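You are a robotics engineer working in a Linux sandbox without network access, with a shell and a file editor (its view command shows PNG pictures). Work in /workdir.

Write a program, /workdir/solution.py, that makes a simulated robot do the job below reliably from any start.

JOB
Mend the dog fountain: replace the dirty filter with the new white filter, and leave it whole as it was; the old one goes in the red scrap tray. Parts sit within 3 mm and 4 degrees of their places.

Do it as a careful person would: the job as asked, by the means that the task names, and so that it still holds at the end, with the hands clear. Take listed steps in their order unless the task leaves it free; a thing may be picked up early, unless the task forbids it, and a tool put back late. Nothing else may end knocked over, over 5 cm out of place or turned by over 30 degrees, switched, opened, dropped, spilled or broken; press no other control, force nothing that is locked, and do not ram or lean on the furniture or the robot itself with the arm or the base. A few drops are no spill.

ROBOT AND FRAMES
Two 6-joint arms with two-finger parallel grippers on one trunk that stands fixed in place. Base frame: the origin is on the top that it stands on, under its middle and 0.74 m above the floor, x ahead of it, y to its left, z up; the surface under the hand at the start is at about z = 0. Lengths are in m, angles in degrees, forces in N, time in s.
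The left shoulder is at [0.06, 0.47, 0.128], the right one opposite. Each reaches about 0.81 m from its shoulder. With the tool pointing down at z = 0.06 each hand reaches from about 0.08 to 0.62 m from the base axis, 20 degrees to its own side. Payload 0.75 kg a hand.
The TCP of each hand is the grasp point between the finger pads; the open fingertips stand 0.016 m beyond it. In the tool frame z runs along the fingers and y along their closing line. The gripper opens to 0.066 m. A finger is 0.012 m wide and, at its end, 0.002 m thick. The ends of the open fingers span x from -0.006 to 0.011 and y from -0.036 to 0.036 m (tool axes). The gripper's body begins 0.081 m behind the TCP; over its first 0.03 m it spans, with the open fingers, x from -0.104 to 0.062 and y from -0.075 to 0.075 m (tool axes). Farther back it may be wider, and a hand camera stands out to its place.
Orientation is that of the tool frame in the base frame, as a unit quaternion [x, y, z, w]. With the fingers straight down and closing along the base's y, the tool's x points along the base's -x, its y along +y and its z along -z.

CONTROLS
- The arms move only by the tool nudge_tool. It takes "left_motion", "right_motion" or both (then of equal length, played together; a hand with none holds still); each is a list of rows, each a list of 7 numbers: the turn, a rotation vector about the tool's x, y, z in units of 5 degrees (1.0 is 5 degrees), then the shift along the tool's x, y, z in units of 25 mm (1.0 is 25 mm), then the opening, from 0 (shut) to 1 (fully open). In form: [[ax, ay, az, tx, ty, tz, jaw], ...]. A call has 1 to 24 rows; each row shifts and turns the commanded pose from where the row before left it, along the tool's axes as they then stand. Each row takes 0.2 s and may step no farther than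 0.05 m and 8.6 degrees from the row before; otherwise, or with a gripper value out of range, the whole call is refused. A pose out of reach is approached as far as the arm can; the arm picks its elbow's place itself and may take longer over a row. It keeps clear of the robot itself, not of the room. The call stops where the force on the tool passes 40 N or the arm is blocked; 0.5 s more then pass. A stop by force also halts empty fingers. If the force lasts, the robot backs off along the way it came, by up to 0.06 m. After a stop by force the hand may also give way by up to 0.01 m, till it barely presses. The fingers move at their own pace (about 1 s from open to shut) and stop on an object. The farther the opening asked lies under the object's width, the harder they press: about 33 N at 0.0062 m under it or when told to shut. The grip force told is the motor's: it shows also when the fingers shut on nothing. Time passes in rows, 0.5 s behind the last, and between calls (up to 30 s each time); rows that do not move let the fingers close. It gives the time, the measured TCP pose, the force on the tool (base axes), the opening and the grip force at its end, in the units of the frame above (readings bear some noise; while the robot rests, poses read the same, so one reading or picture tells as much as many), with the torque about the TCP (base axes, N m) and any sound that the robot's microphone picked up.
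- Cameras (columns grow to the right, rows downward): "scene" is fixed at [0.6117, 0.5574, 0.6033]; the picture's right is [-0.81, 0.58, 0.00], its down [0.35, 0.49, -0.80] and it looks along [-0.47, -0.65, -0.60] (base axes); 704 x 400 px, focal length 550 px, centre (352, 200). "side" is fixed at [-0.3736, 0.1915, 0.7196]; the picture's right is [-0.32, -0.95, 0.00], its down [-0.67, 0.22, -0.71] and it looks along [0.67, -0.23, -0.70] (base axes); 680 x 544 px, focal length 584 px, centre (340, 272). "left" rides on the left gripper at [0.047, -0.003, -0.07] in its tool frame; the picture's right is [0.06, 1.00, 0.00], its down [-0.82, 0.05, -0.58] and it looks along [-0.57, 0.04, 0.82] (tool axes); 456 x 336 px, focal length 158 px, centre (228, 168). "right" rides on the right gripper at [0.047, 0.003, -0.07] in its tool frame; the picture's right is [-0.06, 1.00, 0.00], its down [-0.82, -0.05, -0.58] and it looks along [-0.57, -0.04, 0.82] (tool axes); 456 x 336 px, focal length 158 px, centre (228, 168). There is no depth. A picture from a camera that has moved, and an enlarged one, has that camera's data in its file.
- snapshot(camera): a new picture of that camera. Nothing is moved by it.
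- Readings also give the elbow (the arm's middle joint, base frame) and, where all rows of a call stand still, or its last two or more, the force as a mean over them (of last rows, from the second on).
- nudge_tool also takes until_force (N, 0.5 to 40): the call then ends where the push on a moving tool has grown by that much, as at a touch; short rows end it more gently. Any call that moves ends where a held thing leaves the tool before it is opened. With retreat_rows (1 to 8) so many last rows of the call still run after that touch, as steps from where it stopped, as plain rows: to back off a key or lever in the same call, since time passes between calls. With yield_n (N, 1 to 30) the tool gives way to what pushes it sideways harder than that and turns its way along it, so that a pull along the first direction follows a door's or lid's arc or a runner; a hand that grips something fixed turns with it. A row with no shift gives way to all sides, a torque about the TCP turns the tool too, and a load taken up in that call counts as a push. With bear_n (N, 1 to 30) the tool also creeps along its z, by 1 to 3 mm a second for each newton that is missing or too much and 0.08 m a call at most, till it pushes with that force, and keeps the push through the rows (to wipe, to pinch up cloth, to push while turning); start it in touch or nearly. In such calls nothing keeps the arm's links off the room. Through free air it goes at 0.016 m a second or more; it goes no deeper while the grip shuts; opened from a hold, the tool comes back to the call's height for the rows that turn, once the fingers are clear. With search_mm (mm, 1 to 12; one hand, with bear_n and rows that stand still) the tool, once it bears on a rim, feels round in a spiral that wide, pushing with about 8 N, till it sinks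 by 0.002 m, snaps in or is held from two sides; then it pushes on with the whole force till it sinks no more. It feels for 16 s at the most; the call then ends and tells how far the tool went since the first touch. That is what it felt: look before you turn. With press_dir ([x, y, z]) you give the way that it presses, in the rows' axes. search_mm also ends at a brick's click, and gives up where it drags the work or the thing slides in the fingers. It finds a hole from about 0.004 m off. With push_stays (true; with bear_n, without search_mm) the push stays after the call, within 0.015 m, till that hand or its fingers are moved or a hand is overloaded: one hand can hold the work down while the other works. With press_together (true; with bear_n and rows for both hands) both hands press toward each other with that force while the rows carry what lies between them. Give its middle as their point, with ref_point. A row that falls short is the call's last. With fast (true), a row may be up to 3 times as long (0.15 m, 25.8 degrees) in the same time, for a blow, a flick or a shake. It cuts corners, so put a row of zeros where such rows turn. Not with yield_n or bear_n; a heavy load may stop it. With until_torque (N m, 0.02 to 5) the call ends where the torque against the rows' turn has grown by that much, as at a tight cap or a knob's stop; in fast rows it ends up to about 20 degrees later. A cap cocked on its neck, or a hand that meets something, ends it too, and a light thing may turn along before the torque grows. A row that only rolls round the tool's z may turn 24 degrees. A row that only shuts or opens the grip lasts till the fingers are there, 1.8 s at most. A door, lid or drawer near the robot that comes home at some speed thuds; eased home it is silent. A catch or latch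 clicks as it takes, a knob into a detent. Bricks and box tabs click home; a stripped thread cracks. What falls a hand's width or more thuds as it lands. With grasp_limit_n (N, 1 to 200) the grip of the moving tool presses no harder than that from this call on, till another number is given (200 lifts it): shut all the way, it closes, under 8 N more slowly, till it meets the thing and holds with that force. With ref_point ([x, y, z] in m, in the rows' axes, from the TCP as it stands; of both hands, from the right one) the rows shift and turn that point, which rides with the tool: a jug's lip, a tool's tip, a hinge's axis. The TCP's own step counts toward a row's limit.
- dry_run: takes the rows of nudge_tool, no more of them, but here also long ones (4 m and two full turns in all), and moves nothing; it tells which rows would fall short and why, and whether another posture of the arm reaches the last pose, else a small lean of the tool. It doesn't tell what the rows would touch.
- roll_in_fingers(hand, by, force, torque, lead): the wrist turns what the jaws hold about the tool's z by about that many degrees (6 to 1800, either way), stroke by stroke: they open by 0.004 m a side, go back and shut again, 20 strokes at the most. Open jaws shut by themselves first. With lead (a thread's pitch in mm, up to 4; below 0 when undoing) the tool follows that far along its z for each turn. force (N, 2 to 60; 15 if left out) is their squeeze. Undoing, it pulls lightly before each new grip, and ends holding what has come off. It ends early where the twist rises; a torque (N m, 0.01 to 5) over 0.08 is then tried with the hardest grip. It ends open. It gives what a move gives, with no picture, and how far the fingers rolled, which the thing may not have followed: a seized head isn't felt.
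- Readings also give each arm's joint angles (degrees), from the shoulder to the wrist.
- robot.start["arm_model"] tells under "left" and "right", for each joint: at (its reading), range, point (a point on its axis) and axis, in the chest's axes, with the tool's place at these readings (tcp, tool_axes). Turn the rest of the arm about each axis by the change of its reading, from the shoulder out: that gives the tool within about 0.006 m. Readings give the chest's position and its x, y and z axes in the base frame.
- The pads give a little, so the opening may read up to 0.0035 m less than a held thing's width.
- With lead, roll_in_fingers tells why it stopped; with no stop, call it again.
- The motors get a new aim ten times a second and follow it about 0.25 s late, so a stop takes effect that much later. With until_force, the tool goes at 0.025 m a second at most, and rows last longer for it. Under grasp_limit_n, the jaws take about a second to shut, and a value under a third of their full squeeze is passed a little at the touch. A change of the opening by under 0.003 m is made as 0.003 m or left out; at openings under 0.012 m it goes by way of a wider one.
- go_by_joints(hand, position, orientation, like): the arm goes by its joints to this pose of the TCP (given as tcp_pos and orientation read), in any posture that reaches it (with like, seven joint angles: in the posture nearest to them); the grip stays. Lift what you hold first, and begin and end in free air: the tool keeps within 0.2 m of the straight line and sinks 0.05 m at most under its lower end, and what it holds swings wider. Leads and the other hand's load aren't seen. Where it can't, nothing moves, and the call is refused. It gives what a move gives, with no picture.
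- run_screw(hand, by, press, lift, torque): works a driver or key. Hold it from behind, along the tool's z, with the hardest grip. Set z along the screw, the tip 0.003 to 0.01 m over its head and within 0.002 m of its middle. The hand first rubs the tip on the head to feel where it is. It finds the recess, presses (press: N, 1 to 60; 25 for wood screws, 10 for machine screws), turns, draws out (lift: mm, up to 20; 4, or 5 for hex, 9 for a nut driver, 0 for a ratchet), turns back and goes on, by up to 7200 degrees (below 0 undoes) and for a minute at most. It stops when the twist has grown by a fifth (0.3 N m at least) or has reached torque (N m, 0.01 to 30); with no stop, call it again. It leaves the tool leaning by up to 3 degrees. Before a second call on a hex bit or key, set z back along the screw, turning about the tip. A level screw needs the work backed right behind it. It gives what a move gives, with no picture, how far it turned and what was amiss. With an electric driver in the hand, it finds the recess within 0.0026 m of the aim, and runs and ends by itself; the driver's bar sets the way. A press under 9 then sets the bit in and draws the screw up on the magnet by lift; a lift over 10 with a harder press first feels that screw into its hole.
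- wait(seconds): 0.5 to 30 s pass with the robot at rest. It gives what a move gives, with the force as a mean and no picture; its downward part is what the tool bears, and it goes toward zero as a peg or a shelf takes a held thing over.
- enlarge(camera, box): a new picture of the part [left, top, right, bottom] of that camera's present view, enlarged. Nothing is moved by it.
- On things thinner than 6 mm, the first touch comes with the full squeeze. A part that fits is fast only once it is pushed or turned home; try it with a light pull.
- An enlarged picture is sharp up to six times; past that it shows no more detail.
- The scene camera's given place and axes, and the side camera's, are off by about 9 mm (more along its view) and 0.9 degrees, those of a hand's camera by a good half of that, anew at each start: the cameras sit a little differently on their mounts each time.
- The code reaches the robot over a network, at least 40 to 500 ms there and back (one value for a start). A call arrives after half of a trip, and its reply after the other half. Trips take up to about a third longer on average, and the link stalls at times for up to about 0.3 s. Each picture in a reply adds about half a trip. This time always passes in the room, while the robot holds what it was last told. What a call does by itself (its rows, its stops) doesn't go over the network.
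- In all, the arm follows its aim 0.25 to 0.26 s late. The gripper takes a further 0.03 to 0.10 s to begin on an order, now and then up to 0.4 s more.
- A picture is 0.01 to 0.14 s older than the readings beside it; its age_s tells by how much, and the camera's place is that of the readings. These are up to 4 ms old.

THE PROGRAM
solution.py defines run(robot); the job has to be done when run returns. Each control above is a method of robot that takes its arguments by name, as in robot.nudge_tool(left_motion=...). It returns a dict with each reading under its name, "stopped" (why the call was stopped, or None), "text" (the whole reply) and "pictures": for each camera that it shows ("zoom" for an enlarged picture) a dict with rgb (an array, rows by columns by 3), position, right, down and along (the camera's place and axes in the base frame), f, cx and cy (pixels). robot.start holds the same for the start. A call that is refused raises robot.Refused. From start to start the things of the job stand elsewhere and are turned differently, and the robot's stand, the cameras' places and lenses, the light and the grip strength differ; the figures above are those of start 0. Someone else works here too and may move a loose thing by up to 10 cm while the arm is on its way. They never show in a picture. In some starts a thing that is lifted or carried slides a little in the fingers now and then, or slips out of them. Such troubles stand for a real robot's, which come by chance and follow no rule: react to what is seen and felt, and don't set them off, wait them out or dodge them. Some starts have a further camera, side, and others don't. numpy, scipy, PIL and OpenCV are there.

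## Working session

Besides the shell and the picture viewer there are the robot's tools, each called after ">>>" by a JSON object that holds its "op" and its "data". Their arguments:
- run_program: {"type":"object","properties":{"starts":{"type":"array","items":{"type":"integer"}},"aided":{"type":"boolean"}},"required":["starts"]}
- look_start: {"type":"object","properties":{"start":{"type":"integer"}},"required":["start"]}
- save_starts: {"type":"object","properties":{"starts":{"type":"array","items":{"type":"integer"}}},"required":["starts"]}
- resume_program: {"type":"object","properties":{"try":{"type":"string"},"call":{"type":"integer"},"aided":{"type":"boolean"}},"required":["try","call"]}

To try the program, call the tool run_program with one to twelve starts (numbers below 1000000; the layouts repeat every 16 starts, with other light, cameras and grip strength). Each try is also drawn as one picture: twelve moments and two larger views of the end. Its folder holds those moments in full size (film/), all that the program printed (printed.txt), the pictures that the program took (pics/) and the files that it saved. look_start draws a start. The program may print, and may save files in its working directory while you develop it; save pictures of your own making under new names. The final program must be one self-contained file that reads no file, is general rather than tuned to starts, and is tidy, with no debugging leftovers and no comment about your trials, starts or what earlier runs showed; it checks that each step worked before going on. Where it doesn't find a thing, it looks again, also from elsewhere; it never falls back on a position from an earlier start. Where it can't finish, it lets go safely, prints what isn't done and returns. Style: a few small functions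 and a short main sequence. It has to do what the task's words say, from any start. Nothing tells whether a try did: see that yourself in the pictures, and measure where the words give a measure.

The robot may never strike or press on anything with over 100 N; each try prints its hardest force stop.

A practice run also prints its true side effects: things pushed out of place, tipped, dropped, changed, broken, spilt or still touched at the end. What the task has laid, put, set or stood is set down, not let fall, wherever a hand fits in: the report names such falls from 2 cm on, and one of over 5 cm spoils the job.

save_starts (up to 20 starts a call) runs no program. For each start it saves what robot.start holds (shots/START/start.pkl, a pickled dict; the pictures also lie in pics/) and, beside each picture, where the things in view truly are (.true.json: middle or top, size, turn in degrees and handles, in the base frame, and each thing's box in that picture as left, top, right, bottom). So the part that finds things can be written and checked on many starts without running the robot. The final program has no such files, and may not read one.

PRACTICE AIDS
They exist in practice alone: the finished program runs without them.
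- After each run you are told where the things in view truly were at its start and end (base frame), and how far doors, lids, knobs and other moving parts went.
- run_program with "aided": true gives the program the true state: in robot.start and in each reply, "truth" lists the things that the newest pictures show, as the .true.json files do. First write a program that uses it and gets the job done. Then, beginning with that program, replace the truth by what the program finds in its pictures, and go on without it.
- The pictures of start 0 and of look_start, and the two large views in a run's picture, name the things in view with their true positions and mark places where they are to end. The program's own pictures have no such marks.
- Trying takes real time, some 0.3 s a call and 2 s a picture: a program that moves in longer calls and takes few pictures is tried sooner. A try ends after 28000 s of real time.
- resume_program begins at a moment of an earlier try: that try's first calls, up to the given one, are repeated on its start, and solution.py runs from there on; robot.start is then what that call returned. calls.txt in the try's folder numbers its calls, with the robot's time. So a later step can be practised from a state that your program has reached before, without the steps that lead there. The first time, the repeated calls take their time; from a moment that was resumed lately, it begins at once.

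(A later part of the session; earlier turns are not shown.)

```bash
cd /workdir; head -20 runs/046_start35/calls.txt | cut -c1-150; head -14 runs/046_start34/calls.txt | cut -c1-150; ls runs/046_start34/pics | head -30; cat dev/mont.py; cat dev/p1_vision.py
```

```text
1 3.1 s nudge_tool
2 6.6 s nudge_tool
3 6.8 s snapshot
4 7.3 s enlarge
5 7.7 s snapshot
6 8.0 s snapshot
7 8.5 s enlarge
8 12.6 s nudge_tool
9 12.8 s enlarge
10 14.2 s nudge_tool
11 14.4 s enlarge
12 14.7 s enlarge
13 15.0 s enlarge
14 15.3 s snapshot
15 15.7 s snapshot
16 18.3 s nudge_tool
17 18.5 s snapshot
18 21.6 s nudge_tool
19 21.8 s snapshot
20 25.2 s nudge_tool
1 1.4 s nudge_tool
2 1.7 s snapshot
3 2.4 s enlarge
4 3.0 s snapshot
5 3.6 s snapshot
6 4.4 s enlarge
7 8.0 s nudge_tool
8 8.3 s enlarge
9 8.8 s enlarge
10 9.3 s enlarge
11 9.9 s snapshot
12 10.5 s snapshot
13 13.3 s nudge_tool
14 13.6 s snapshot
000_left.json
000_left.png
000_right.json
000_right.png
000_scene.json
000_scene.png
000_side.json
000_side.png
002_scene.json
002_scene.png
003_zoom.json
003_zoom.png
004_scene.json
004_scene.png
005_scene.json
005_scene.png
006_zoom.json
006_zoom.png
008_zoom.json
008_zoom.png
009_zoom.json
009_zoom.png
011_zoom.json
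011_zoom.png
012_scene.json
012_scene.png
013_side.json
013_side.png
015_right.json
015_right.png
import sys,os
from PIL import Image, ImageDraw
if os.path.exists('/tmp/a.png'): os.remove('/tmp/a.png')
cols=int(sys.argv[1]); fs=sys.argv[2:]
w=int(os.environ.get('W',456)); h=int(w*336/456)
W=Image.new('RGB',(w*cols,h*((len(fs)+cols-1)//cols)))
for i,f in enumerate(fs):
    m=Image.open(f).convert('RGB'); k=min(w/m.width,h/m.height); m=m.resize((int(m.width*k),int(m.height*k)),Image.LANCZOS)
    ImageDraw.Draw(m).text((3,3),f.split('/')[-1],fill=(255,255,0))
    W.paste(m,((i%cols)*w,(i//cols)*h))
W.save('/tmp/a.png')
"""Replace the filter of the dog fountain."""
from dataclasses import dataclass, field

import cv2
import numpy as np
from scipy import ndimage
from scipy.spatial.transform import Rotation

MM = 0.001
UP = np.array([0.0, 0.0, 1.0])


def unit(v):
    return v / np.linalg.norm(v)


def flat(v):
    return np.asarray(v) * [1, 1, 0]


def gap(a, b):
    """Distance between points, seen from above."""
    return np.linalg.norm(flat(a - b), axis=-1)


def angle(a, b):
    return np.degrees(np.arccos(np.clip(a @ b, -1, 1)))


def swing(a, b):
    """The shortest rotation that takes direction a to direction b."""
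    return Rotation.align_vectors([b], [a])[0]


def spokes(axis, count, phase=0.0):
    """Directions spread evenly round an axis."""
    first = unit(np.cross(axis, [0.31, 0.95, 0.04]))
    turn = phase + np.arange(count) * 2 * np.pi / count
    return np.outer(np.cos(turn), first) + np.outer(np.sin(turn), np.cross(axis, first))


# ---------------------------------------------------------------- the parts

@dataclass
class Pose:
    """Where a round part is: the middle of its underside and its axis; how well a picture bore that out."""
    foot: np.ndarray
    axis: np.ndarray = field(default_factory=lambda: UP)
    score: float = 0.0

    def at(self, height):
        return self.foot + height * self.axis


@dataclass(eq=False)
class Part:
    """A body of revolution. Lengths in the profile and the rings are in mm."""
    name: str
    colour: str
    profile: list           # (radius, height) round its outline
    rings: list             # further edges: (radius, height, lip that they are seen through, darker inside)
    levels: tuple = (0.0,)  # heights at which its underside may be found
    seat: float = 0.0       # height of its underside in the fountain
    hold: float = 0.0       # height of the fingertips over its underside in a grip
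    width: float = 0.0      # opening of the fingers in a grip
    tilt: float = 60.0      # the most by which it may be found tilted

    @property
    def radius(self):
        return max(r for r, _ in self.profile) * MM

    @property
    def height(self):
        return max(z for _, z in self.profile) * MM

    def cloud(self, pose):
        out = spokes(pose.axis, 96)
        return np.vstack([pose.at(z * MM) + r * MM * out for r, z in self.profile])

    def edges(self, view, pose):
        """Points on the edges that the view should show, their normals in the picture, and which are darker inside."""
        cloud = self.cloud(pose)
        cloud = cloud[view.depth(cloud) > 0.01]
        normals = [spokes(UP, 72)[:, :2]]
        points = [cloud[np.argmax(view.project(cloud) @ normals[0].T, axis=0)]]
        darker = [np.zeros(72, bool)]
        eye = (view.origin - pose.foot) @ pose.axis
        for r, z, lip, dark in self.rings:
            if (eye > z * MM) != (z > 0):
                continue
            out = spokes(pose.axis, 16 if r < 10 else 48)
            ring = pose.at(z * MM) + r * MM * out
            seen = view.depth(ring) > 0.01
            if lip:
                through = ring + (view.origin - ring) * (lip[1] - z) * MM / (eye - z * MM)
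                seen &= np.linalg.norm(through - pose.at(lip[1] * MM), axis=1) < lip[0] * MM
            ring, out = ring[seen], out[seen]
            along = view.project(ring + 1e-4 * np.cross(pose.axis, out)) - view.project(ring)
            normal = along[:, ::-1] * [-1, 1] / np.linalg.norm(along, axis=1, keepdims=True)
            points.append(ring)
            normals.append(normal if z > 0 else -normal)
            darker.append(np.full(len(ring), dark))
        return np.vstack(points), np.vstack(normals), np.concatenate(darker)


FILTER_RINGS = [(27, 20, None, False), (7, 18.6, (8.5, 20), True)]
FILTER = dict(profile=[(27, 0), (27, 20)], levels=(0.005, 0.04), seat=0.040, hold=0.005, width=0.053)
NEW_FILTER = Part("white filter", "pale", rings=FILTER_RINGS, **FILTER)
OLD_FILTER = Part("dirty filter", "warm", rings=FILTER_RINGS + [(23.8, 20, None, True)], **FILTER)
BELL = Part("bell", "pale", [(27, 0), (27, 12), (26.2, 15.4), (23.8, 18.6), (19.5, 21.6), (13, 24.1), (3, 25.7)],
            [(3, 25.7, None, True), (8, -0.1, None, True)], (0.0, 0.065, 0.1175), seat=0.1175, hold=0.003, width=0.053)
DISH = Part("dish", "pale", [(89, 0), (89, 3.2)], [], (0.0, 0.062), seat=0.062, hold=0.015, width=0.039)
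BOWL = Part("bowl", "cool", [(85.5, 0), (95.6, 64), (95.6, 70.5)],
            [(79.6, 62.2, (91.7, 72), False), (76.4, 9.3, (79.6, 62.2), False)], tilt=10)
STEM = Part("stem", "dark", [(9.5, 60), (9.5, 78)], [])
TRAY = Part("scrap tray", "red", [(60, 0), (60, 20)], [])
HOLE_COUNT, HOLE_CIRCLE = 24, 0.072     # the drain holes of the dish
STEM_TOP, SPOUT_TOP, TRAY_FLOOR = 0.078, 0.129, 0.004
COLLAR_TOP, SPOUT_UNDER_BELL = 0.089, 0.056
PRESS_HOLD = {DISH: 0.0625, BELL: -0.002}   # the dish is pressed home by the tip of the spout, which stands in its collar


# ---------------------------------------------------------------- seeing

def sample(image, pixels):
    xy = np.float32(pixels).reshape(-1, pixels.shape[-2], 2)
    values = cv2.remap(image, xy[..., 0], xy[..., 1], cv2.INTER_LINEAR, borderMode=cv2.BORDER_REPLICATE)
    return values.reshape(pixels.shape[:-1] + image.shape[2:])


class View:
    """A picture with its camera."""

    def __init__(self, picture):
        self.origin = np.array(picture["position"], float)
        self.axes = Rotation.from_matrix([picture[k] for k in ("right", "down", "along")]).as_matrix()
        self.f = picture["f"]
        self.centre = np.array([picture["cx"], picture["cy"]]) - 0.5
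        self.image = cv2.GaussianBlur(np.log(np.float32(picture["rgb"]) + 15), (0, 0), 0.7)
        self.slope = [cv2.Sobel(self.image, cv2.CV_32F, dx, 1 - dx, scale=1 / 8) for dx in (1, 0)]
        self.clear = np.zeros(self.image.shape[:2], np.float32)
        self.clear[2:-2, 2:-2] = 1

    def depth(self, points):
        return (points - self.origin) @ self.axes[2]

    def project(self, points):
        local = (points - self.origin) @ self.axes.T
        return self.centre + self.f * local[..., :2] / np.maximum(local[..., 2:], 1e-3)

    def rays(self, pixels):
        return np.c_[(pixels - self.centre) / self.f, np.ones(len(pixels))] @ self.axes

    def hide(self, points):
        """Disregard what a convex thing covers."""
        hull = cv2.convexHull(np.int32(np.round(self.project(points))))
        cv2.fillConvexPoly(self.clear, hull, 0)
        cv2.polylines(self.clear, [hull], True, 0, 5)

    def jacobian(self, points, pivot):
        """How the pixels of points move with a shift and with a turn about the pivot."""
        local = (self.project(points) - self.centre) / self.f
        shift = (self.axes[:2] - local[:, :, None] * self.axes[2]) * (self.f / self.depth(points))[:, None, None]
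        return np.concatenate([shift, np.cross((points - pivot)[:, None], shift)], axis=2)

    def nearest_edges(self, pixels, normals, darker, reach):
        """How far along each normal the likeliest edge lies, and its strength from 0 to 1."""
        steps = np.linspace(-2.5 * reach - 1, 2.5 * reach + 1, 2 * int(min(4 * reach + 2, 40)) + 1)
        at = pixels[:, None] + steps[:, None] * normals[:, None]
        dx, dy = (sample(s, at) for s in self.slope)
        across = dx * normals[:, :1, None] + dy * normals[:, 1:, None]
        size = np.linalg.norm(across, axis=2)
        strength = size / (size + 0.05) * (size ** 2 / ((dx ** 2 + dy ** 2).sum(2) + 1e-9)) ** 2
        strength *= (sample(self.clear, at) > 0.99) & ~(darker[:, None] & (across.sum(2) < 0))
        peak = (size[:, 1:-1] >= size[:, :-2]) & (size[:, 1:-1] > size[:, 2:])
        strength = strength[:, 1:-1] * peak
        row, best = np.arange(len(pixels)), np.argmax(strength * np.exp(-0.5 * (steps[1:-1] / reach) ** 2), axis=1)
        before, here, after = (size[row, best + k] for k in range(3))
        between = np.clip(0.5 * (before - after) / np.minimum(before - 2 * here + after, -1e-9), -1, 1)
        return steps[best + 1] + between * (steps[1] - steps[0]), strength[row, best]


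def solve(rows, offsets, weights, tolerance, pose, guess, slack):
    """One robust step from the pose toward the picture, held to the guess within slack (m, degrees)."""
    stiffness = np.repeat([1 / slack[0], 1 / np.radians(slack[1])], 3) ** 2
    back = np.r_[guess.foot - pose.foot, np.cross(pose.axis, guess.axis)]
    step, trust = np.zeros(6), weights
    for _ in range(5):
        step = np.linalg.solve((rows.T * trust) @ rows + np.diag(stiffness), (rows.T * trust) @ offsets + stiffness * back)
        trust = weights / (1 + ((offsets - rows @ step) / tolerance) ** 2) ** 2
    return step


def fit_edges(view, part, pose, guess, reach, slack):
    """Fit the part's edges to the picture; the score is the share of them that is found."""
    scale = view.f / max(view.depth(guess.at(part.height)), 0.02)
    fine = max(1.0, 0.4 * MM * scale)
    for width in np.r_[np.geomspace(max(reach * scale, fine), fine, 7), fine, fine]:
        if view.depth(pose.at(part.height)) < 0.02:
            return Pose(guess.foot, guess.axis)
        points, normals, darker = part.edges(view, pose)
        seen = sample(view.clear, view.project(points)) > 0.99
        if seen.sum() < 0.2 * len(points):
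            return Pose(guess.foot, guess.axis)
        points, normals, darker = points[seen], normals[seen], darker[seen]
        offsets, strength = view.nearest_edges(view.project(points), normals, darker, width)
        rows = np.einsum("nk,nkj->nj", normals, view.jacobian(points, pose.foot))
        step = solve(rows, offsets, strength * (1 + darker) / width ** 2, width, pose, guess, slack)
        pose = Pose(pose.foot + step[:3], Rotation.from_rotvec(step[3:]).apply(pose.axis))
    found = (abs(offsets) < fine) & (strength > 0.25)
    pose.score = min(found.mean(), 0.3 + found[darker].mean()) if darker.any() else found.mean()
    return pose


def dark_spots(view, pose, half):
    """Pixels of the dark spots of a drain hole's size in the plane of the dish."""
    cell, (first, second) = 0.0008, spokes(pose.axis, 4)[:2]
    ticks = np.arange(-half, half, cell)
    pixels = view.project(pose.at(DISH.height) + ticks[:, None, None] * first + ticks[:, None] * second)
    grey = cv2.GaussianBlur(sample(view.image.mean(2), pixels), (0, 0), 0.8)
    dark = cv2.morphologyEx(grey, cv2.MORPH_BLACKHAT, np.ones((11, 11), np.uint8))
    labels, count = ndimage.label((dark > 0.12) & (dark > 0.5 * ndimage.maximum_filter(dark, 9)))
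    clear, spots = (sample(view.clear, pixels) > 0.99) & (np.hypot(ticks[:, None], ticks) < half), []
    for label, box in enumerate(ndimage.find_objects(labels), 1):
        blob = labels[box] == label
        if 4 <= min(blob.shape) and max(blob.shape) <= 10 and blob.mean() > 0.55 and clear[box].all():
            spots.append(np.average(pixels[box][blob], axis=0, weights=dark[box][blob]))
    return np.reshape(spots, (-1, 2))


def hole_circle(xy):
    """The middle of the circle of drain holes among points in its plane, and which points lie on it."""
    a, b, c = np.random.default_rng(0).choice(xy, (3, 1500))
    b, c = b - a, c - a
    middles = a + (abs(b) ** 2 * c - abs(c) ** 2 * b) / (np.conj(b) * c - b * np.conj(c) + 1e-12)
    radii = abs(middles - a)
    on = (abs(abs(xy - middles[:, None]) - radii[:, None]) < 0.002) & (abs(radii / HOLE_CIRCLE - 1) < 0.25)[:, None]
    best = np.argmax(on.sum(1))
    return middles[best], on[best]


def fit_dish(view, guess, reach):
    """Fit the dish by its drain holes; the score is the share of the holes in view that is found."""
    spots = dark_spots(view, guess, HOLE_CIRCLE + 2.5 * reach + 0.006)
    if len(spots) < 6:
        return Pose(guess.foot, guess.axis)
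    top, rays, (first, second) = guess.at(DISH.height), view.rays(spots), spokes(guess.axis, 4)[:2]
    hits = view.origin - top + rays * ((top - view.origin) @ guess.axis / (rays @ guess.axis))[:, None]
    xy = hits @ first + 1j * (hits @ second)
    middle, on = hole_circle(xy)
    if on.sum() < 6:
        return Pose(guess.foot, guess.axis)
    phase = np.angle(np.exp(1j * HOLE_COUNT * np.angle(xy[on] - middle)).sum()) / HOLE_COUNT
    top = top + middle.real * first + middle.imag * second
    top = view.origin + (top - view.origin) * HOLE_CIRCLE / np.mean(abs(xy[on] - middle))
    pose, out = Pose(top - DISH.height * guess.axis, guess.axis), spokes(guess.axis, HOLE_COUNT, phase)
    for width in np.geomspace(0.004, 0.0007, 8):
        holes = pose.at(DISH.height) + HOLE_CIRCLE * out
        holes = holes[sample(view.clear, view.project(holes)) > 0.99]
        if len(holes) < 6:
            return Pose(guess.foot, guess.axis)
        offsets = spots - view.project(holes)[:, None]
        offsets = offsets[np.arange(len(holes)), np.argmin(np.linalg.norm(offsets, axis=2), axis=1)]
        miss = np.linalg.norm(offsets, axis=1) * view.depth(holes) / view.f
        rows = view.jacobian(holes, pose.foot).reshape(-1, 6)
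        step = solve(rows, offsets.ravel(), np.repeat(10.0 * (miss < 2 * width), 2),
                     width * view.f / view.depth(holes).mean(), pose, guess, (0.1, 30))
        turn = Rotation.from_rotvec(step[3:])
        pose, out = Pose(pose.foot + step[:3], turn.apply(pose.axis)), turn.apply(out)
    found = miss < 0.0007
    behind_spout = flat(holes - pose.foot) @ unit(flat(pose.foot - view.origin)) > 0.85 * HOLE_CIRCLE
    pose.score = found.sum() / (found | ~behind_spout).sum() if found.sum() >= 6 else 0.0
    return pose
```

```bash
cd /workdir; python3 dev/mont.py 3 runs/046_start35/pics/013_zoom.png runs/046_start35/pics/014_zoom.png runs/046_start35/pics/015_zoom.png runs/046_start34/pics/008_zoom.png runs/046_start34/pics/009_zoom.png runs/046_start34/pics/011_zoom.png; ls runs/046_start34/pics | sed -n 10,30p; cat runs/046_start35/pics/014_zoom.json
```

```text
002_scene.png
003_zoom.json
003_zoom.png
004_scene.json
004_scene.png
005_scene.json
005_scene.png
006_zoom.json
006_zoom.png
008_zoom.json
008_zoom.png
009_zoom.json
009_zoom.png
011_zoom.json
011_zoom.png
012_scene.json
012_scene.png
013_side.json
013_side.png
015_right.json
015_right.png
{"position": [0.2014, -0.1115, 0.2845], "right": [-0.9037, 0.4283, -0.0028], "down": [0.3506, 0.7436, 0.5693], "along": [0.2459, 0.5135, -0.8221], "f": 377.0, "cx": 234.0, "cy": 245.4, "age_s": 0.12}
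```

View /tmp/a.png

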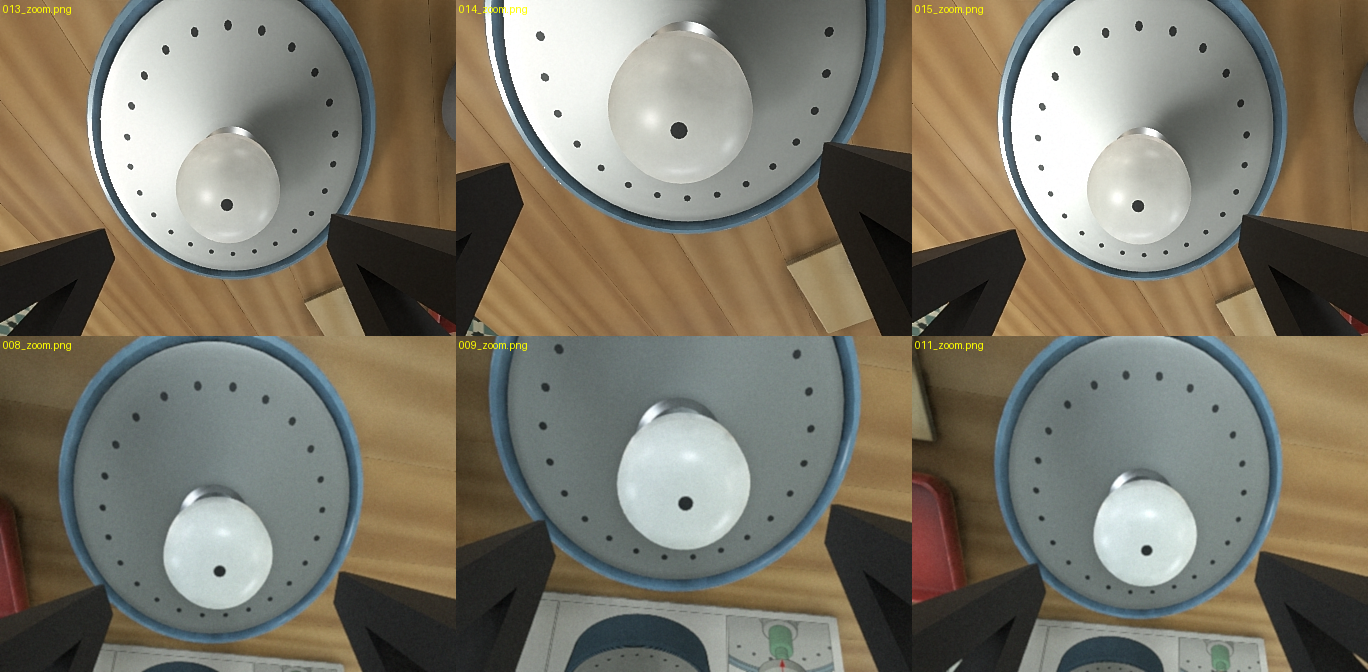

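```bash
cd /workdir; sed -n 1,400p runs/046_start34/log.txt | awk -F'[][ ]' '$2<=150' | cut -c1-190 | sed -n 25,260p
```

```text
[18 20s]       fit#4 bell [ 273.9 -114.1  122.7] ax[0.2 0.4] s1.00 moved [0.3 1.4 0.3] -true [ 1.  -1.   5.7] tilt 0
[19 22s]         . r 3 [ 0.9  9.9 33.6] -> [ 278.3 -108.9  185.3] [2.4, 3.0, 2.0] 0.0659 
[20 22s]       fit#5 bell [ 274.3 -114.4  122.5] ax[0.2 0.4] s0.99 moved [ 0.3 -0.3 -0.2] -true [ 1.3 -1.3  5.5] tilt 0
[21 24s]         . r 3 [ 1.5  3.6 39.7] -> [ 276.3 -110.   149.5] [0.4, 0.3, 1.4] 0.0659 
[22 25s]         . r 1 [ 0.5 -0.2  4. ] -> [ 276.3 -110.9  145.7] [1.1, -0.2, 1.6] 0.0659 
[23 25s]       fit#6 bell [ 274.5 -114.1  123.5] ax[-0.3 -0.7] s0.85 moved [0.2 0.2 1. ] -true [ 1.5 -1.3  6.5] tilt 0
[24 27s]         . r 1 [-0.1  0.   3.2] -> [ 276.2 -110.9  141.5] [1.1, 2.3, 1.0] 0.0659 
[25 32s]         . r 19 [ -1.3  -2.5 -34.9] -> [ 276.2 -111.2  164.5] [-0.1, -0.7, -2.3] 0.0528 
[25 32s] TEXT heard: pop
[26 32s]       fit#7 bell [ 274.  -114.8  148. ] ax[-0.1  1.1] s0.74 moved [-0.5 -0.   1.4] -true [ 2.  -1.5  6. ] tilt 1
[26 32s] < pick_up ([ 3.9  0.1 16.6] ax[0.2 0.5] s0.00, 0.0528, 0)
[26 32s] > free_spot  right bell
[26 32s] > free_spot  right dish
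[26 32s] < free_spot [  45. -185.    0.]
[26 32s] < free_spot [ 513. -392.    0.]
[26 32s] > carry right [ 513. -392.    0.] 0.1589354146149599
[27 34s]         . r 1 [  0.4  -0.8 -10.9] -> [ 275.6 -111.4  173.4] [0.2, -0.4, -3.3] 0.0528 
[28 37s]         . r 13 [ -29.1 -356.8   22.7] -> [ 517.4 -385.9  178.7] [-6.5, -2.0, -2.6] 0.0528 
[29 37s]       fit#8 bell [ 513.3 -385.8  162.4] ax[ 0.1 -2.2] s0.80 moved [-0.1  0.1  0.2] -true [-3.7 -1.3  8.4] tilt 2
[29 37s] < carry ([ 4.   0.2 16.3] ax[ 0.3 -0.1] s0.00, 0.0528)
[29 37s] > touch_down right [ 513.  -392.     4.9]
[30 39s]         . r 3 [-0.9 -1.2 87.6] -> [ 519.8 -391.1   95.8] [0.1, -1.2, 2.0] 0.0528 
[31 40s]         . r 1 [2.7 0.4 4.6] -> [ 517.4 -392.8   90.6] [0.5, -1.2, 1.5] 0.0528 
[32 45s]         . r 23 [-2.4  7.7 89. ] -> [ 518.6 -392.6   24.3] [3.9, 0.0, 1.8] 0.053 6
[32 45s] ~
[32 45s] < touch_down (array([ 1.6, -1. ,  3. ]), [3.9, 0.0, 1.8])
[32 45s] > let_go  right
[33 46s]         . r 1 [0. 0. 0.] -> [ 517.  -392.9   24.5] [-0.4, 0.6, 0.2] 0.0659 
[34 48s]         . r 6 [  1.4  -3.6 -49.9] -> [ 514.4 -393.1   64.8] [0.0, 1.1, -3.1] 0.0659 
[34 48s] < let_go bowl=[273, -113, 39]/0 white=[334, -356, 17]/16 dish=[273, -113, 75]/0 spout=[273, -113, 95]/0 bell=[517, -393, 13]/0 tray=[479, -222, 13]/0
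[35 52s]         . r 11 [   7.   -10.9 -150.5] -> [ 513.8 -392.8  218.8] [-2.1, -0.6, -3.5] 0.0659 
[35 52s] > pick_up  right dish
[36 55s]         . r 13 [ 50.  352.7 -20.1] -> [ 275.2 -114.5  217.3] [-2.4, -5.6, -2.3] 0.0659 
[37 55s]       fit#9 dish [ 273.9 -113.4   67.7] ax[ 0.1 -0.2] s0.96 moved [0.3 2.1 0.7] -true [ 0.9 -0.4  5.7] tilt 0
[38 57s]         . r 4 [-5.   5.6 46.2] -> [ 276.2 -107.2  176.2] [0.3, 0.3, 1.4] 0.0659 
[39 58s]         . r 1 [ 2.7 -1.1  5.7] -> [ 276.8 -110.2  169.9] [0.1, 0.4, 1.6] 0.0659 
[40 58s]       fit#10 dish [ 274.6 -114.    67.4] ax[-0.  -0.1] s0.96 moved [ 0.7 -0.6 -0.3] -true [ 1.6 -1.   5.4] tilt 0
[41 60s]         . r 5 [-0.8  4.6 67.3] -> [ 277.4 -111.7  103.3] [1.0, 0.9, 2.7] 0.0659 
[42 60s]       fit#11 dish [ 274.2 -114.1   67.2] ax[ 0.3 -0.4] s1.00 moved [-0.4 -0.2 -0.2] -true [ 1.3 -1.2  5.2] tilt 0
[43 62s]         . r 1 [-0.3  1.6  5. ] -> [ 276.  -111.5   97.7] [1.0, 0.5, 1.5] 0.0659 
[44 67s]         . r 19 [ -1.3  -2.3 -35. ] -> [ 275.3 -112.7  117. ] [0.2, 0.6, -4.7] 0.0382 
[44 67s] TEXT heard: pop
[45 67s]       fit#12 dish [ 274.1 -114.1   86.7] ax[-0.2 -2.4] s1.00 moved [1.1 2.2 0. ] -true [ 2.  -1.6  4.6] tilt 2
[45 67s] < pick_up ([ 0.8  0.2 30.4] ax[ 4.  -0.8] s0.00, 0.0382, 0)
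[45 67s] > free_spot  right dish
[45 67s] < free_spot [  45. -185.    0.]
[45 67s] > carry right [  45. -185.    0.] 0.10793541461495992
[46 69s]         . r 2 [  1.2  -1.4 -21.2] -> [ 274.6 -113.9  136.5] [0.1, 0.2, -4.4] 0.0382 
[47 72s]         . r 8 [129.1 197.8  -9. ] -> [  46.  -177.8  145.2] [-0.7, 4.6, -1.8] 0.0382 
[48 72s]       fit#13 dish [  46.9 -180.1  114.9] ax[-1.  -1.2] s1.00 moved [-0.1 -0.   0. ] -true [5.6 1.7 5.9] tilt 2
[48 72s] < carry ([ 0.8  0.2 30.4] ax[ 4.  -0.7] s0.00, 0.0382)
[48 72s] > touch_down right [  45.  -185.     4.9]
[49 73s]         . r 2 [ 1.1  5.5 39.9] -> [  44.4 -182.9  109.9] [0.2, -0.2, 0.5] 0.0382 
[50 78s]         . r 24 [-7.9  8.5 94. ] -> [  44.3 -180.7   34.9] [-0.2, 0.2, 0.6] 0.0378 6
[50 78s] ~
[50 78s] < touch_down (array([-0.4,  2. , -0.3]), [-0.2, 0.2, 0.6])
[50 78s] > let_go  right
[51 80s]         . r 1 [0. 0. 0.] -> [  44.5 -180.6   35. ] [0.1, -0.4, -0.2] 0.0659 
[52 82s]         . r 6 [  3.6  -4.4 -49.7] -> [  44.5 -183.6   78.9] [0.2, -0.6, -3.6] 0.0659 
[52 82s] < let_go bowl=[272, -113, 39]/0 white=[334, -356, 17]/16 dish=[40, -184, 13]/0 spout=[40, -185, 34]/0 bell=[517, -393, 13]/0 tray=[479, -222, 13]/0 dirty=[272, -113, 50]/0
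[53 85s]         . r 10 [  12.5  -12.3 -135.7] -> [  43.7 -184.3  216. ] [-0.2, 0.5, -2.6] 0.0659 
[53 85s] > survey  right bowl
[54 87s]         . r 9 [-118.2 -208.    11.6] -> [ 272.5 -110.9  217.8] [-2.6, -4.4, -3.4] 0.0659 
[55 87s]       fit#14 bowl [ 274.1 -114.2    5.4] ax[ 0.1 -0.2] s0.87 moved [0.4 1.2 0.5] -true [ 2.1 -1.4  5.4] tilt 0
[57 87s]       fit#15 bowl [ 275.  -112.9   -2.4] ax[ 0.1 -0.2] s0.90 moved [ 0.9  1.3 -7.8] -true [ 3.  -0.1 -2.4] tilt 0
[57 87s] < survey ([ 275.2 -113.8   -2.4] ax[0. 0.] s0.90, array([-1.7, -0.3,  7.6]), array([ 4. , -1.1, -0. ]))
[57 87s] > pick_up  right dirty filter
[58 87s]       fit#16 dirty filter [ 275.8 -113.1   37.9] ax[-2.7 -2.8] s0.96 moved [ 2.1  2.4 -7. ] -true [ 3.3 -0.6 -2.1] tilt 0
[59 92s]         . r 9 [  1.    5.2 123.6] -> [ 280.3 -109.5  100.7] [0.8, 0.6, 2.2] 0.0659 
[60 93s]         . r 1 [5.5 3.3 6.1] -> [ 275.6 -112.5   93. ] [1.4, 1.8, 1.6] 0.0659 
[61 93s]       fit#17 dirty filter [ 274.6 -112.9   38.9] ax[0.4 0.3] s0.91 moved [-1.2  0.2  1. ] -true [ 2.7  0.1 -1.1] tilt 0
[62 95s]         . r 2 [-2.5  2.9 29.1] -> [ 272.1 -112.1   61.1] [-3.4, -3.9, 0.1] 0.0659 
[63 96s]         . r 1 [-4.7 -2.9 -2.8] -> [ 277.  -108.4   63.9] [-2.9, -3.5, 1.3] 0.0659 
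[64 96s]       fit#18 dirty filter [ 274.7 -113.7   38. ] ax[0.6 0.2] s0.92 moved [ 0.1 -0.8 -0.9] -true [ 2.8 -0.7 -2. ] tilt 0
[65 98s]         . r 1 [ 1.4 -0.6  5. ] -> [ 279.  -105.8   63.7] [-0.1, 1.1, 2.6] 0.0659 
[66 99s]         . r 1 [ 4.7 -0.3  4.8] -> [ 277.3 -110.5   58.1] [-0.9, 1.0, 1.8] 0.0659 
[67 104s]         . r 19 [ -1.   -2.3 -35. ] -> [ 276.5 -111.3   78.7] [0.6, 2.7, -5.0] 0.0528 
[68 104s]       fit#19 dirty filter [ 274.3 -115.1   59. ] ax[1.2 1.8] s0.88 moved [ 0.7 -0.3  0.3] -true [ 2.6 -0.8 -2. ] tilt 1
[68 104s] < pick_up ([ 3.8 -0.3 19.8] ax[-0.4  0.5] s0.00, 0.0528, 0)
[69 107s]         . r 10 [   6.8   -8.1 -136.8] -> [ 277.4 -112.1  216.3] [0.2, 0.3, -3.1] 0.0528 
[70 110s]         . r 8 [ -64.4 -213.    11.3] -> [ 477.2 -213.   229.7] [-6.3, -4.1, -3.6] 0.0528 
[70 110s] > sight  right scrap tray
[71 110s]       fit#20 dirty filter [ 476.  -213.7  209.4] ax[-4.9 -3.7] s0.83 moved [ 0.   0.1 -0.2] -true [-0.9 -0.3 -1.7] tilt 7
[71 110s] < sight [ 474. -224.    0.] ax[0. 0.] s0.99
[71 110s] > carry right [ 474. -224.    0.] 0.07764384595951111
[72 112s]         . r 5 [ 12.1   0.1 131.7] -> [ 479.4 -216.6  101.7] [0.4, 0.0, 1.3] 0.0528 
[73 112s]       fit#21 dirty filter [ 476.6 -218.3   81.6] ax[-0.5 -0.9] s0.84 moved [-0. -0.  0.] -true [-0.5 -0.4 -0.4] tilt 2
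[73 112s] < carry ([ 3.8 -0.3 20. ] ax[-0.5  0.3] s0.00, 0.0528)
[73 112s] > touch_down right [ 474.  -224.     1.6]
[74 114s]         . r 1 [ 4.9 -2.8 10.2] -> [ 476.6 -221.2   91.4] [0.2, 0.9, 1.6] 0.0528 
[75 119s]         . r 23 [-1.2  4.7 89.6] -> [ 479.  -223.2   22.7] [0.8, -1.0, 1.7] 0.0528 6
[75 119s] ~
[75 119s] < touch_down (array([ 2. , -1.1,  1. ]), [0.8, -1.0, 1.7])
[75 119s] > let_go  right
[76 120s]         . r 1 [0. 0. 0.] -> [ 478.1 -224.    22.6] [1.0, 0.3, 0.4] 0.0657 
[77 122s]         . r 6 [  0.7  -3.1 -49.9] -> [ 476.4 -225.4   61. ] [0.1, 1.0, -3.2] 0.0657 
[77 122s] < let_go bowl=[272, -113, 39]/0 white=[334, -356, 17]/16 dish=[40, -184, 13]/0 spout=[40, -185, 34]/0 bell=[517, -393, 13]/0 tray=[479, -222, 13]/0 dirty=[476, -225, 14]/0
[78 125s]         . r 11 [   5.2   -9.8 -154.5] -> [ 473.6 -225.5  224.5] [-4.2, -2.8, -3.4] 0.0657 
[79 126s]         . r 1 [-6.4 -0.3  8.4] -> [ 477.9 -224.5  220. ] [-7.6, -4.4, -2.6] 0.0657 
[80 126s]       fit#22 dirty filter [ 475.8 -224.5    4.2] ax[-2.8 -1.3] s0.98 moved [-0.2  0.6  1.5] -true [-0.6  0.3  0.1] tilt 0
[80 126s] > sight  right scrap tray
[81 126s] < sight [ 480. -221.    0.] ax[0. 0.] s0.66
[81 126s] > survey  right bowl
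[82 130s]         . r 8 [ 68.8 217.7 -10.1] -> [ 280.4 -109.1  208.9] [3.5, 6.2, 1.7] 0.0657 
[83 130s]       fit#23 bowl [ 275.  -112.9   -1.8] ax[ 0.2 -0.1] s0.87 moved [-0.2  0.9  0.6] -true [ 3.1 -0.  -1.8] tilt 0
[85 130s]       fit#24 bowl [ 275.2 -112.9   -2. ] ax[ 0.1 -0. ] s0.87 moved [ 0.2 -0.  -0.3] -true [ 3.3  0.1 -2. ] tilt 0
[85 130s] < survey ([ 275.7 -112.9   -2.1] ax[0. 0.] s0.87, array([-1.8, -0.4,  7.9]), array([ 3.9, -1.2, -0. ]))
[85 130s] > pick_up  right white filter
[86 134s]         . r 9 [ 136.5 -208.4   11.4] -> [ 321.8 -358.5  218.7] [3.4, 1.4, 2.2] 0.0657 
[87 134s]       fit#25 white filter [ 338.8 -357.3   10.4] ax[-11.1  -8.9] s0.99 moved [17.9  3.   9.5] -true [ 2.8 -2.9  3.1] tilt 16
[88 138s]         . r 11 [  7.6  -5.1 152.9] -> [ 333.  -365.4   71.1] [0.1, 1.0, 1.6] 0.0657 
[89 139s]         . r 1 [2.3 1.3 5.1] -> [ 332.1 -366.2   65.1] [0.5, 1.0, 2.4] 0.0657 
[90 139s]       fit#26 white filter [ 335.3 -354.1    6.8] ax[-10.1 -11.9] s0.99 moved [-3.5  3.2 -3.6] -true [-0.4 -0.2 -0.6] tilt 16
[91 141s]         . r 3 [ 2.1  6.  33.8] -> [ 334.9 -356.5   31.4] [-0.7, 1.4, 2.5] 0.0657 
[92 141s]       fit#27 white filter [ 334.7 -353.2    5.8] ax[-10.  -12.5] s0.99 moved [-0.6  0.9 -1. ] -true [-1.1  0.6 -1.6] tilt 16
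[93 143s]         . r 1 [1.2 0.  4.4] -> [ 334.5 -355.8   26.6] [-0.3, 1.2, 3.2] 0.0657 
[94 148s]         . r 19 [-10.    2.3 -33.5] -> [ 331.5 -357.1   53.8] [-0.5, 0.7, -4.1] 0.0524 
[95 148s]       fit#28 white filter [ 330.9 -354.5   32.5] ax[ -8.2 -11.9] s0.90 moved [-0.2  0.1 -0.4] -true [-1.5 -0.6 -1.8] tilt 14
[95 148s] < pick_up ([ 4.3 -0.4 21. ] ax[-0.5  0.4] s0.00, 0.0524, 0)
[95 148s] > put_on_peg right bowl [ 275.7 -112.9   -2.1] ax[0. 0.] s0.87 0.078
[95 148s] > carry right [ 275.7 -112.9   -2.1] 0.1009412247590191
[96 150s]         . r 5 [-13.8   5.  -66.8] -> [ 331.8 -357.9  120.8] [-0.1, -0.4, -3.7] 0.0524 
[97 153s]         . r 9 [-113.1  222.8   10.9] -> [ 282.  -113.5  126.2] [-3.8, -4.4, -2.3] 0.0524 
[98 153s]       fit#29 white filter [ 280.  -117.4  105.6] ax[-0.4  0.1] s0.91 moved [-0.4 -0.1  0.4] -true [ 2.  -1.3 -1.4] tilt 1
[98 153s] < carry ([ 4.6 -0.2 20.6] ax[-0.6 -0.3] s0.00, 0.0524)
[99 155s]         . r 2 [-1.5  6.1  1.2] -> [ 280.1 -109.   123.8] [-3.2, -5.6, -1.4] 0.0524 
[100 155s]       fit#30 white filter [ 278.2 -113.   103.3] ax[-0.4  0.3] s0.91 moved [ 0.  -0.   0.1] -true [ 2.1 -1.  -1.7] tilt 1
[100 155s]       fit#31 bowl [ 275.8 -113.6   -2.6] ax[ 0.1 -0.1] s0.89 moved [ 0.1 -0.6 -0.6] -true [ 3.8 -0.6 -2.6] tilt 0
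[100 155s] > glide right [ 275.8 -113.6   89.4] 0.005
[101 156s]         . r 2 [1.3 1.8 4.9] -> [ 278.9 -106.   123. ] [1.0, 1.4, 1.5] 0.0524 
[102 158s]         . r 2 [ 3.1 -0.2  5. ] -> [ 277.5 -109.   115.4] [1.8, 1.9, 0.8] 0.0524 
[103 159s]         . r 2 [0.3 0.1 5. ] -> [ 277.4 -108.6  112.1] [-0.1, 1.7, 1.6] 0.0517 
[103 159s] < glide (array([-0.2,  1.1,  2.1]), [-0.1, 1.7, 1.6], '[273, -112, 103]/1 dis')
[104 159s]       fit#32 white filter [ 275.5 -112.4   91.6] ax[-0.6 -0.2] s0.93 moved [-0.1  0.   0.1] -true [ 2.4 -0.5 -1.4] tilt 1
[104 159s]       fit#33 bowl [ 275.6 -113.2   -2.5] ax[-0.1 -0.1] s0.78 moved [-0.2  0.4  0.1] -true [ 3.6 -0.2 -2.5] tilt 0
[104 159s] > glide right [ 275.6 -113.2   78.5] 0.0025
[105 161s]         . r 1 [ 0.5 -0.1  2.5] -> [ 277.7 -108.4  110.3] [0.1, 0.6, 2.3] 0.0517 
[106 162s]         . r 1 [ 0.8 -0.   2.5] -> [ 277.  -109.1  108.2] [0.2, 0.1, 0.9] 0.0517 
[107 163s]         . r 1 [-0.  -0.2  2.5] -> [ 276.8 -109.8  105.5] [0.0, -0.1, 2.0] 0.0517 
[108 164s]         . r 1 [-0.6 -0.1  2.5] -> [ 277.4 -108.6  103.3] [0.7, 0.6, 2.1] 0.0517 
[109 165s]         . r 1 [ 0.5 -0.1  2.5] -> [ 277.  -109.5  101.1] [0.9, 0.2, 2.5] 0.0517 
[110 166s]         . r 1 [-0.3 -0.   2.5] -> [ 276.9 -109.1   99.1] [1.0, 0.3, 2.1] 0.0517 
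[110 166s] < glide (array([-0.5,  0.2,  0.1]), [1.0, 0.3, 2.1], '[272, -112, 90]/1 dish')
[110 166s] > glide right [ 275.6 -113.2   67.5] 0.0025 8.1
[111 167s]         . r 1 [-0.  -0.3  2.5] -> [ 277.  -109.    96.4] [0.5, 1.6, 1.4] 0.0517 
[112 168s]         . r 1 [ 0.1 -0.2  2.5] -> [ 276.9 -109.2   94.4] [0.4, 0.9, 0.5] 0.0517 
[113 169s]         . r 1 [-0.1 -0.2  2.5] -> [ 277.1 -109.2   91.8] [0.2, 1.2, 1.8] 0.0517 
[114 170s]         . r 1 [-0.  -0.1  2.5] -> [ 276.9 -109.6   89.4] [0.0, 1.1, 2.2] 0.0517 
[115 171s]         . r 1 [-0.4 -0.1  2.5] -> [ 276.9 -109.7   86.7] [0.1, 0.9, 2.5] 0.0517 
[115 171s] < glide (array([-0.5, -0.4, -1.3]), [0.1, 0.9, 2.5], '[272, -113, 78]/1 dish')
[115 171s] > glide right [ 275.6 -113.2   32.5] 0.004 8.1
[116 172s]         . r 1 [-0.5  0.1  4. ] -> [ 277.6 -109.1   82.7] [-0.2, 1.0, 1.3] 0.0517 
[117 173s]         . r 1 [0.2 0.3 4. ] -> [ 277.7 -109.5   78.5] [0.3, 0.6, 1.3] 0.0517 
[118 174s]         . r 1 [0.  0.6 4. ] -> [ 277.6 -109.8   74.8] [0.3, 0.7, 1.6] 0.0517 
[119 176s]         . r 1 [-0.2  0.6  4. ] -> [ 277.8 -109.5   70.6] [1.2, 0.3, 2.1] 0.0517 
[120 177s]         . r 1 [0.1 0.6 4. ] -> [ 277.6 -109.6   67. ] [0.6, 0.1, 1.7] 0.0517 
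[121 178s]         . r 1 [-0.1  0.5  4. ] -> [ 277.8 -109.6   62.8] [-1.0, 0.5, 2.4] 0.0517 
[122 179s]         . r 1 [-0.1  0.7  4. ] -> [ 277.8 -109.5   59.3] [0.2, 0.1, 5.7] 0.0517 
[123 180s]         . r 1 [-0.   0.7  4. ] -> [ 277.9 -109.4   59.1] [-1.3, -1.5, 13.6] 0.0517 
[123 180s] < glide (array([ 0.5, -0.1,  6.1]), [-1.3, -1.5, 13.6], '[274, -113, 50]/1 dish')
[123 180s] > let_go  right
[124 181s]         . r 1 [0. 0. 0.] -> [ 278.5 -109.1   55. ] [0.9, 1.0, 2.4] 0.0655 
[125 183s]         . r 6 [  0.   -3.9 -49.8] -> [ 276.9 -112.2   90.3] [-0.3, 0.5, -3.8] 0.0655 
[125 183s] < let_go bowl=[272, -113, 39]/0 white=[274, -113, 50]/0 dish=[40, -184, 13]/0 spout=[40, -185, 34]/0 bell=[517, -393, 13]/0 tray=[479, -222, 13]/0 dirty=[476, -225, 14]/0
[126 183s]       fit#34 white filter [ 276.2 -113.1   38.6] ax[ 0.3 -0. ] s0.99 moved [0.6 0.1 1.1] -true [ 2.3 -0.1 -1.4] tilt 0
[127 186s]         . r 9 [   4.3  -10.  -125.2] -> [ 275.2 -113.1  216.7] [0.1, 1.5, -2.4] 0.0655 
[127 186s] > survey  right bowl
[128 186s]       fit#35 bowl [ 275.7 -113.4   -2.4] ax[-0.   0.1] s0.87 moved [ 0.1 -0.4 -0.3] -true [ 3.7 -0.3 -2.4] tilt 0
[130 186s]       fit#36 bowl [ 275.6 -113.8   -2.3] ax[-0.   0.1] s0.87 moved [-0.2 -0.4  0.1] -true [ 3.5 -0.7 -2.3] tilt 0
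[130 186s] < survey ([ 275.4 -113.4   -2.3] ax[0. 0.] s0.87, array([-1.6, -0.4,  7.4]), array([ 4. , -1.2,  0. ]))
[130 186s] > pick_up  right dish
[131 191s]         . r 9 [124.2 201.1 -10.8] -> [  45.7 -178.2  221.1] [-0.7, 4.7, 0.5] 0.0655 
[132 191s]       fit#37 dish [  46.4 -181.8   -1.8] ax[-0.1 -0. ] s0.96 moved [ 1.8  1.2 -6.4] -true [ 6.4  2.1 -1.8] tilt 0
[133 194s]         . r 8 [ -1.6   9.3 119.5] -> [  45.4 -177.2  106.6] [0.0, -0.2, 1.3] 0.0655 
[134 195s]         . r 1 [ 0.7 -0.2  5.4] -> [  45.5 -177.9  100.2] [-1.3, 0.5, 2.8] 0.0655 
[135 195s]       fit#38 dish [  45.5 -182.6   -2.2] ax[0.3 0.1] s0.91 moved [-0.9 -0.7 -0.5] -true [ 5.6  1.4 -2.2] tilt 0
[136 197s]         . r 5 [-0.8  4.7 67.3] -> [  45.9 -179.6   32. ] [-0.4, 0.5, 2.1] 0.0655 
[137 197s]       fit#39 dish [  44.5 -183.1   -2.4] ax[0.6 0.2] s1.00 moved [-1.  -0.5 -0.1] -true [ 4.7  1.  -2.4] tilt 0
[138 199s]         . r 1 [-0.7  1.5  3.3] -> [  44.8 -180.9   27.9] [-0.6, -1.1, 1.0] 0.0655 
[139 200s]         . r 1 [-1.9  0.  -0.8] -> [  45.1 -180.6   26.7] [0.2, -2.3, 0.6] 0.0655 
[140 201s]         . r 1 [-1.6  0.3 -2. ] -> [  45.2 -179.5   27.6] [0.5, -4.7, -0.2] 0.0655 
[141 206s]         . r 19 [ -1.  -2. -35.] -> [  45.8 -178.8   56.8] [-0.2, 0.2, -2.9] 0.0388 
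[142 206s]       fit#40 dish [  45.4 -183.8   -2.9] ax[0.4 0.1] s1.00 moved [  0.1  -1.  -29.7] -true [ 5.5  1.2 -2.9] tilt 0
[142 206s] < pick_up ([ 3.6  0.4 59.8] ax[ 1.3 -0.2] s0.00, 0.0388, 0)
[142 206s] > put_on_peg right bowl [ 275.4 -113.4   -2.3] ax[0. 0.] s0.87 0.078
[142 206s] > carry right [ 275.4 -113.4   -2.3] 0.10073439024546671
[143 209s]         . r 7 [   4.7   -6.8 -103.3] -> [  45.1 -180.   159.5] [0.0, -0.3, -2.9] 0.0245 
[143 209s] TROUBLE the dish slipped out of the fingers
[143 209s] bowl=[272, -113, 39]/0 white=[274, -113, 50]/0 dish=[40, -185, 13]/0 spout=[39, -188, 135]/0 bell=[517, -393, 13]/0 tray=[479, -222, 13]/0 dirty=[476, -225, 14]/0
[144 210s]         . r 1 [0. 0. 0.] -> [  44.8 -180.1  160.9] [-1.3, -0.2, -2.0] 0.0657 
[145 212s]         . r 4 [  2.2  -3.3 -54.9] -> [  45.  -179.6  215.2] [0.0, -0.2, -2.6] 0.0657 
[145 212s] > survey  right bowl
[146 215s]         . r 9 [-114.4 -209.7    9.1] -> [ 274.4 -110.1  219.9] [-3.2, -5.5, -2.6] 0.0657 
[147 215s]       fit#41 bowl [ 274.7 -113.5   -2.2] ax[-0.  -0.2] s0.89 moved [-0.6 -0.1  0.1] -true [ 2.7 -0.6 -2.2] tilt 0
[149 215s]       fit#42 bowl [ 274.7 -113.5   -2.7] ax[ 0.1 -0. ] s0.87 moved [-0.1 -0.  -0.6] -true [ 2.7 -0.6 -2.7] tilt 0
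[149 215s] < survey ([ 274.9 -113.6   -2.7] ax[0. 0.] s0.87, array([-1.9, -0.4,  7.8]), array([ 3.9, -1.3,  0. ]))
[149 215s] > pick_up  right dish
[150 219s]         . r 9 [128.  199.6  -5.8] -> [  48.1 -175.   214.1] [-0.1, 4.1, 1.6] 0.0657 
```

```bash
cd /workdir; sed -n 133,146p runs/046_start34/calls.txt; ls runs/046_start34/pics | grep png | sed -n 38,62p; python3 dev/rv.py 046_start34 11 12 39 40
```

```text
133 193.8 s nudge_tool
134 194.9 s nudge_tool
135 195.2 s enlarge
136 197.2 s nudge_tool
137 197.6 s snapshot
138 198.8 s nudge_tool
139 199.9 s nudge_tool
140 200.9 s nudge_tool
141 205.9 s nudge_tool
142 206.3 s snapshot
143 208.8 s nudge_tool
144 210.5 s nudge_tool
145 212.2 s nudge_tool
146 214.8 s nudge_tool
101_zoom.png
102_zoom.png
103_zoom.png
106_zoom.png
109_zoom.png
111_zoom.png
115_right.png
119_right.png
121_right.png
126_right.png
150_zoom.png
152_zoom.png
153_zoom.png
155_zoom.png
157_zoom.png
160_zoom.png
162_right.png
168_right.png
174_zoom.png
175_zoom.png
176_zoom.png
178_zoom.png
182_zoom.png
184_right.png
187_right.png
```

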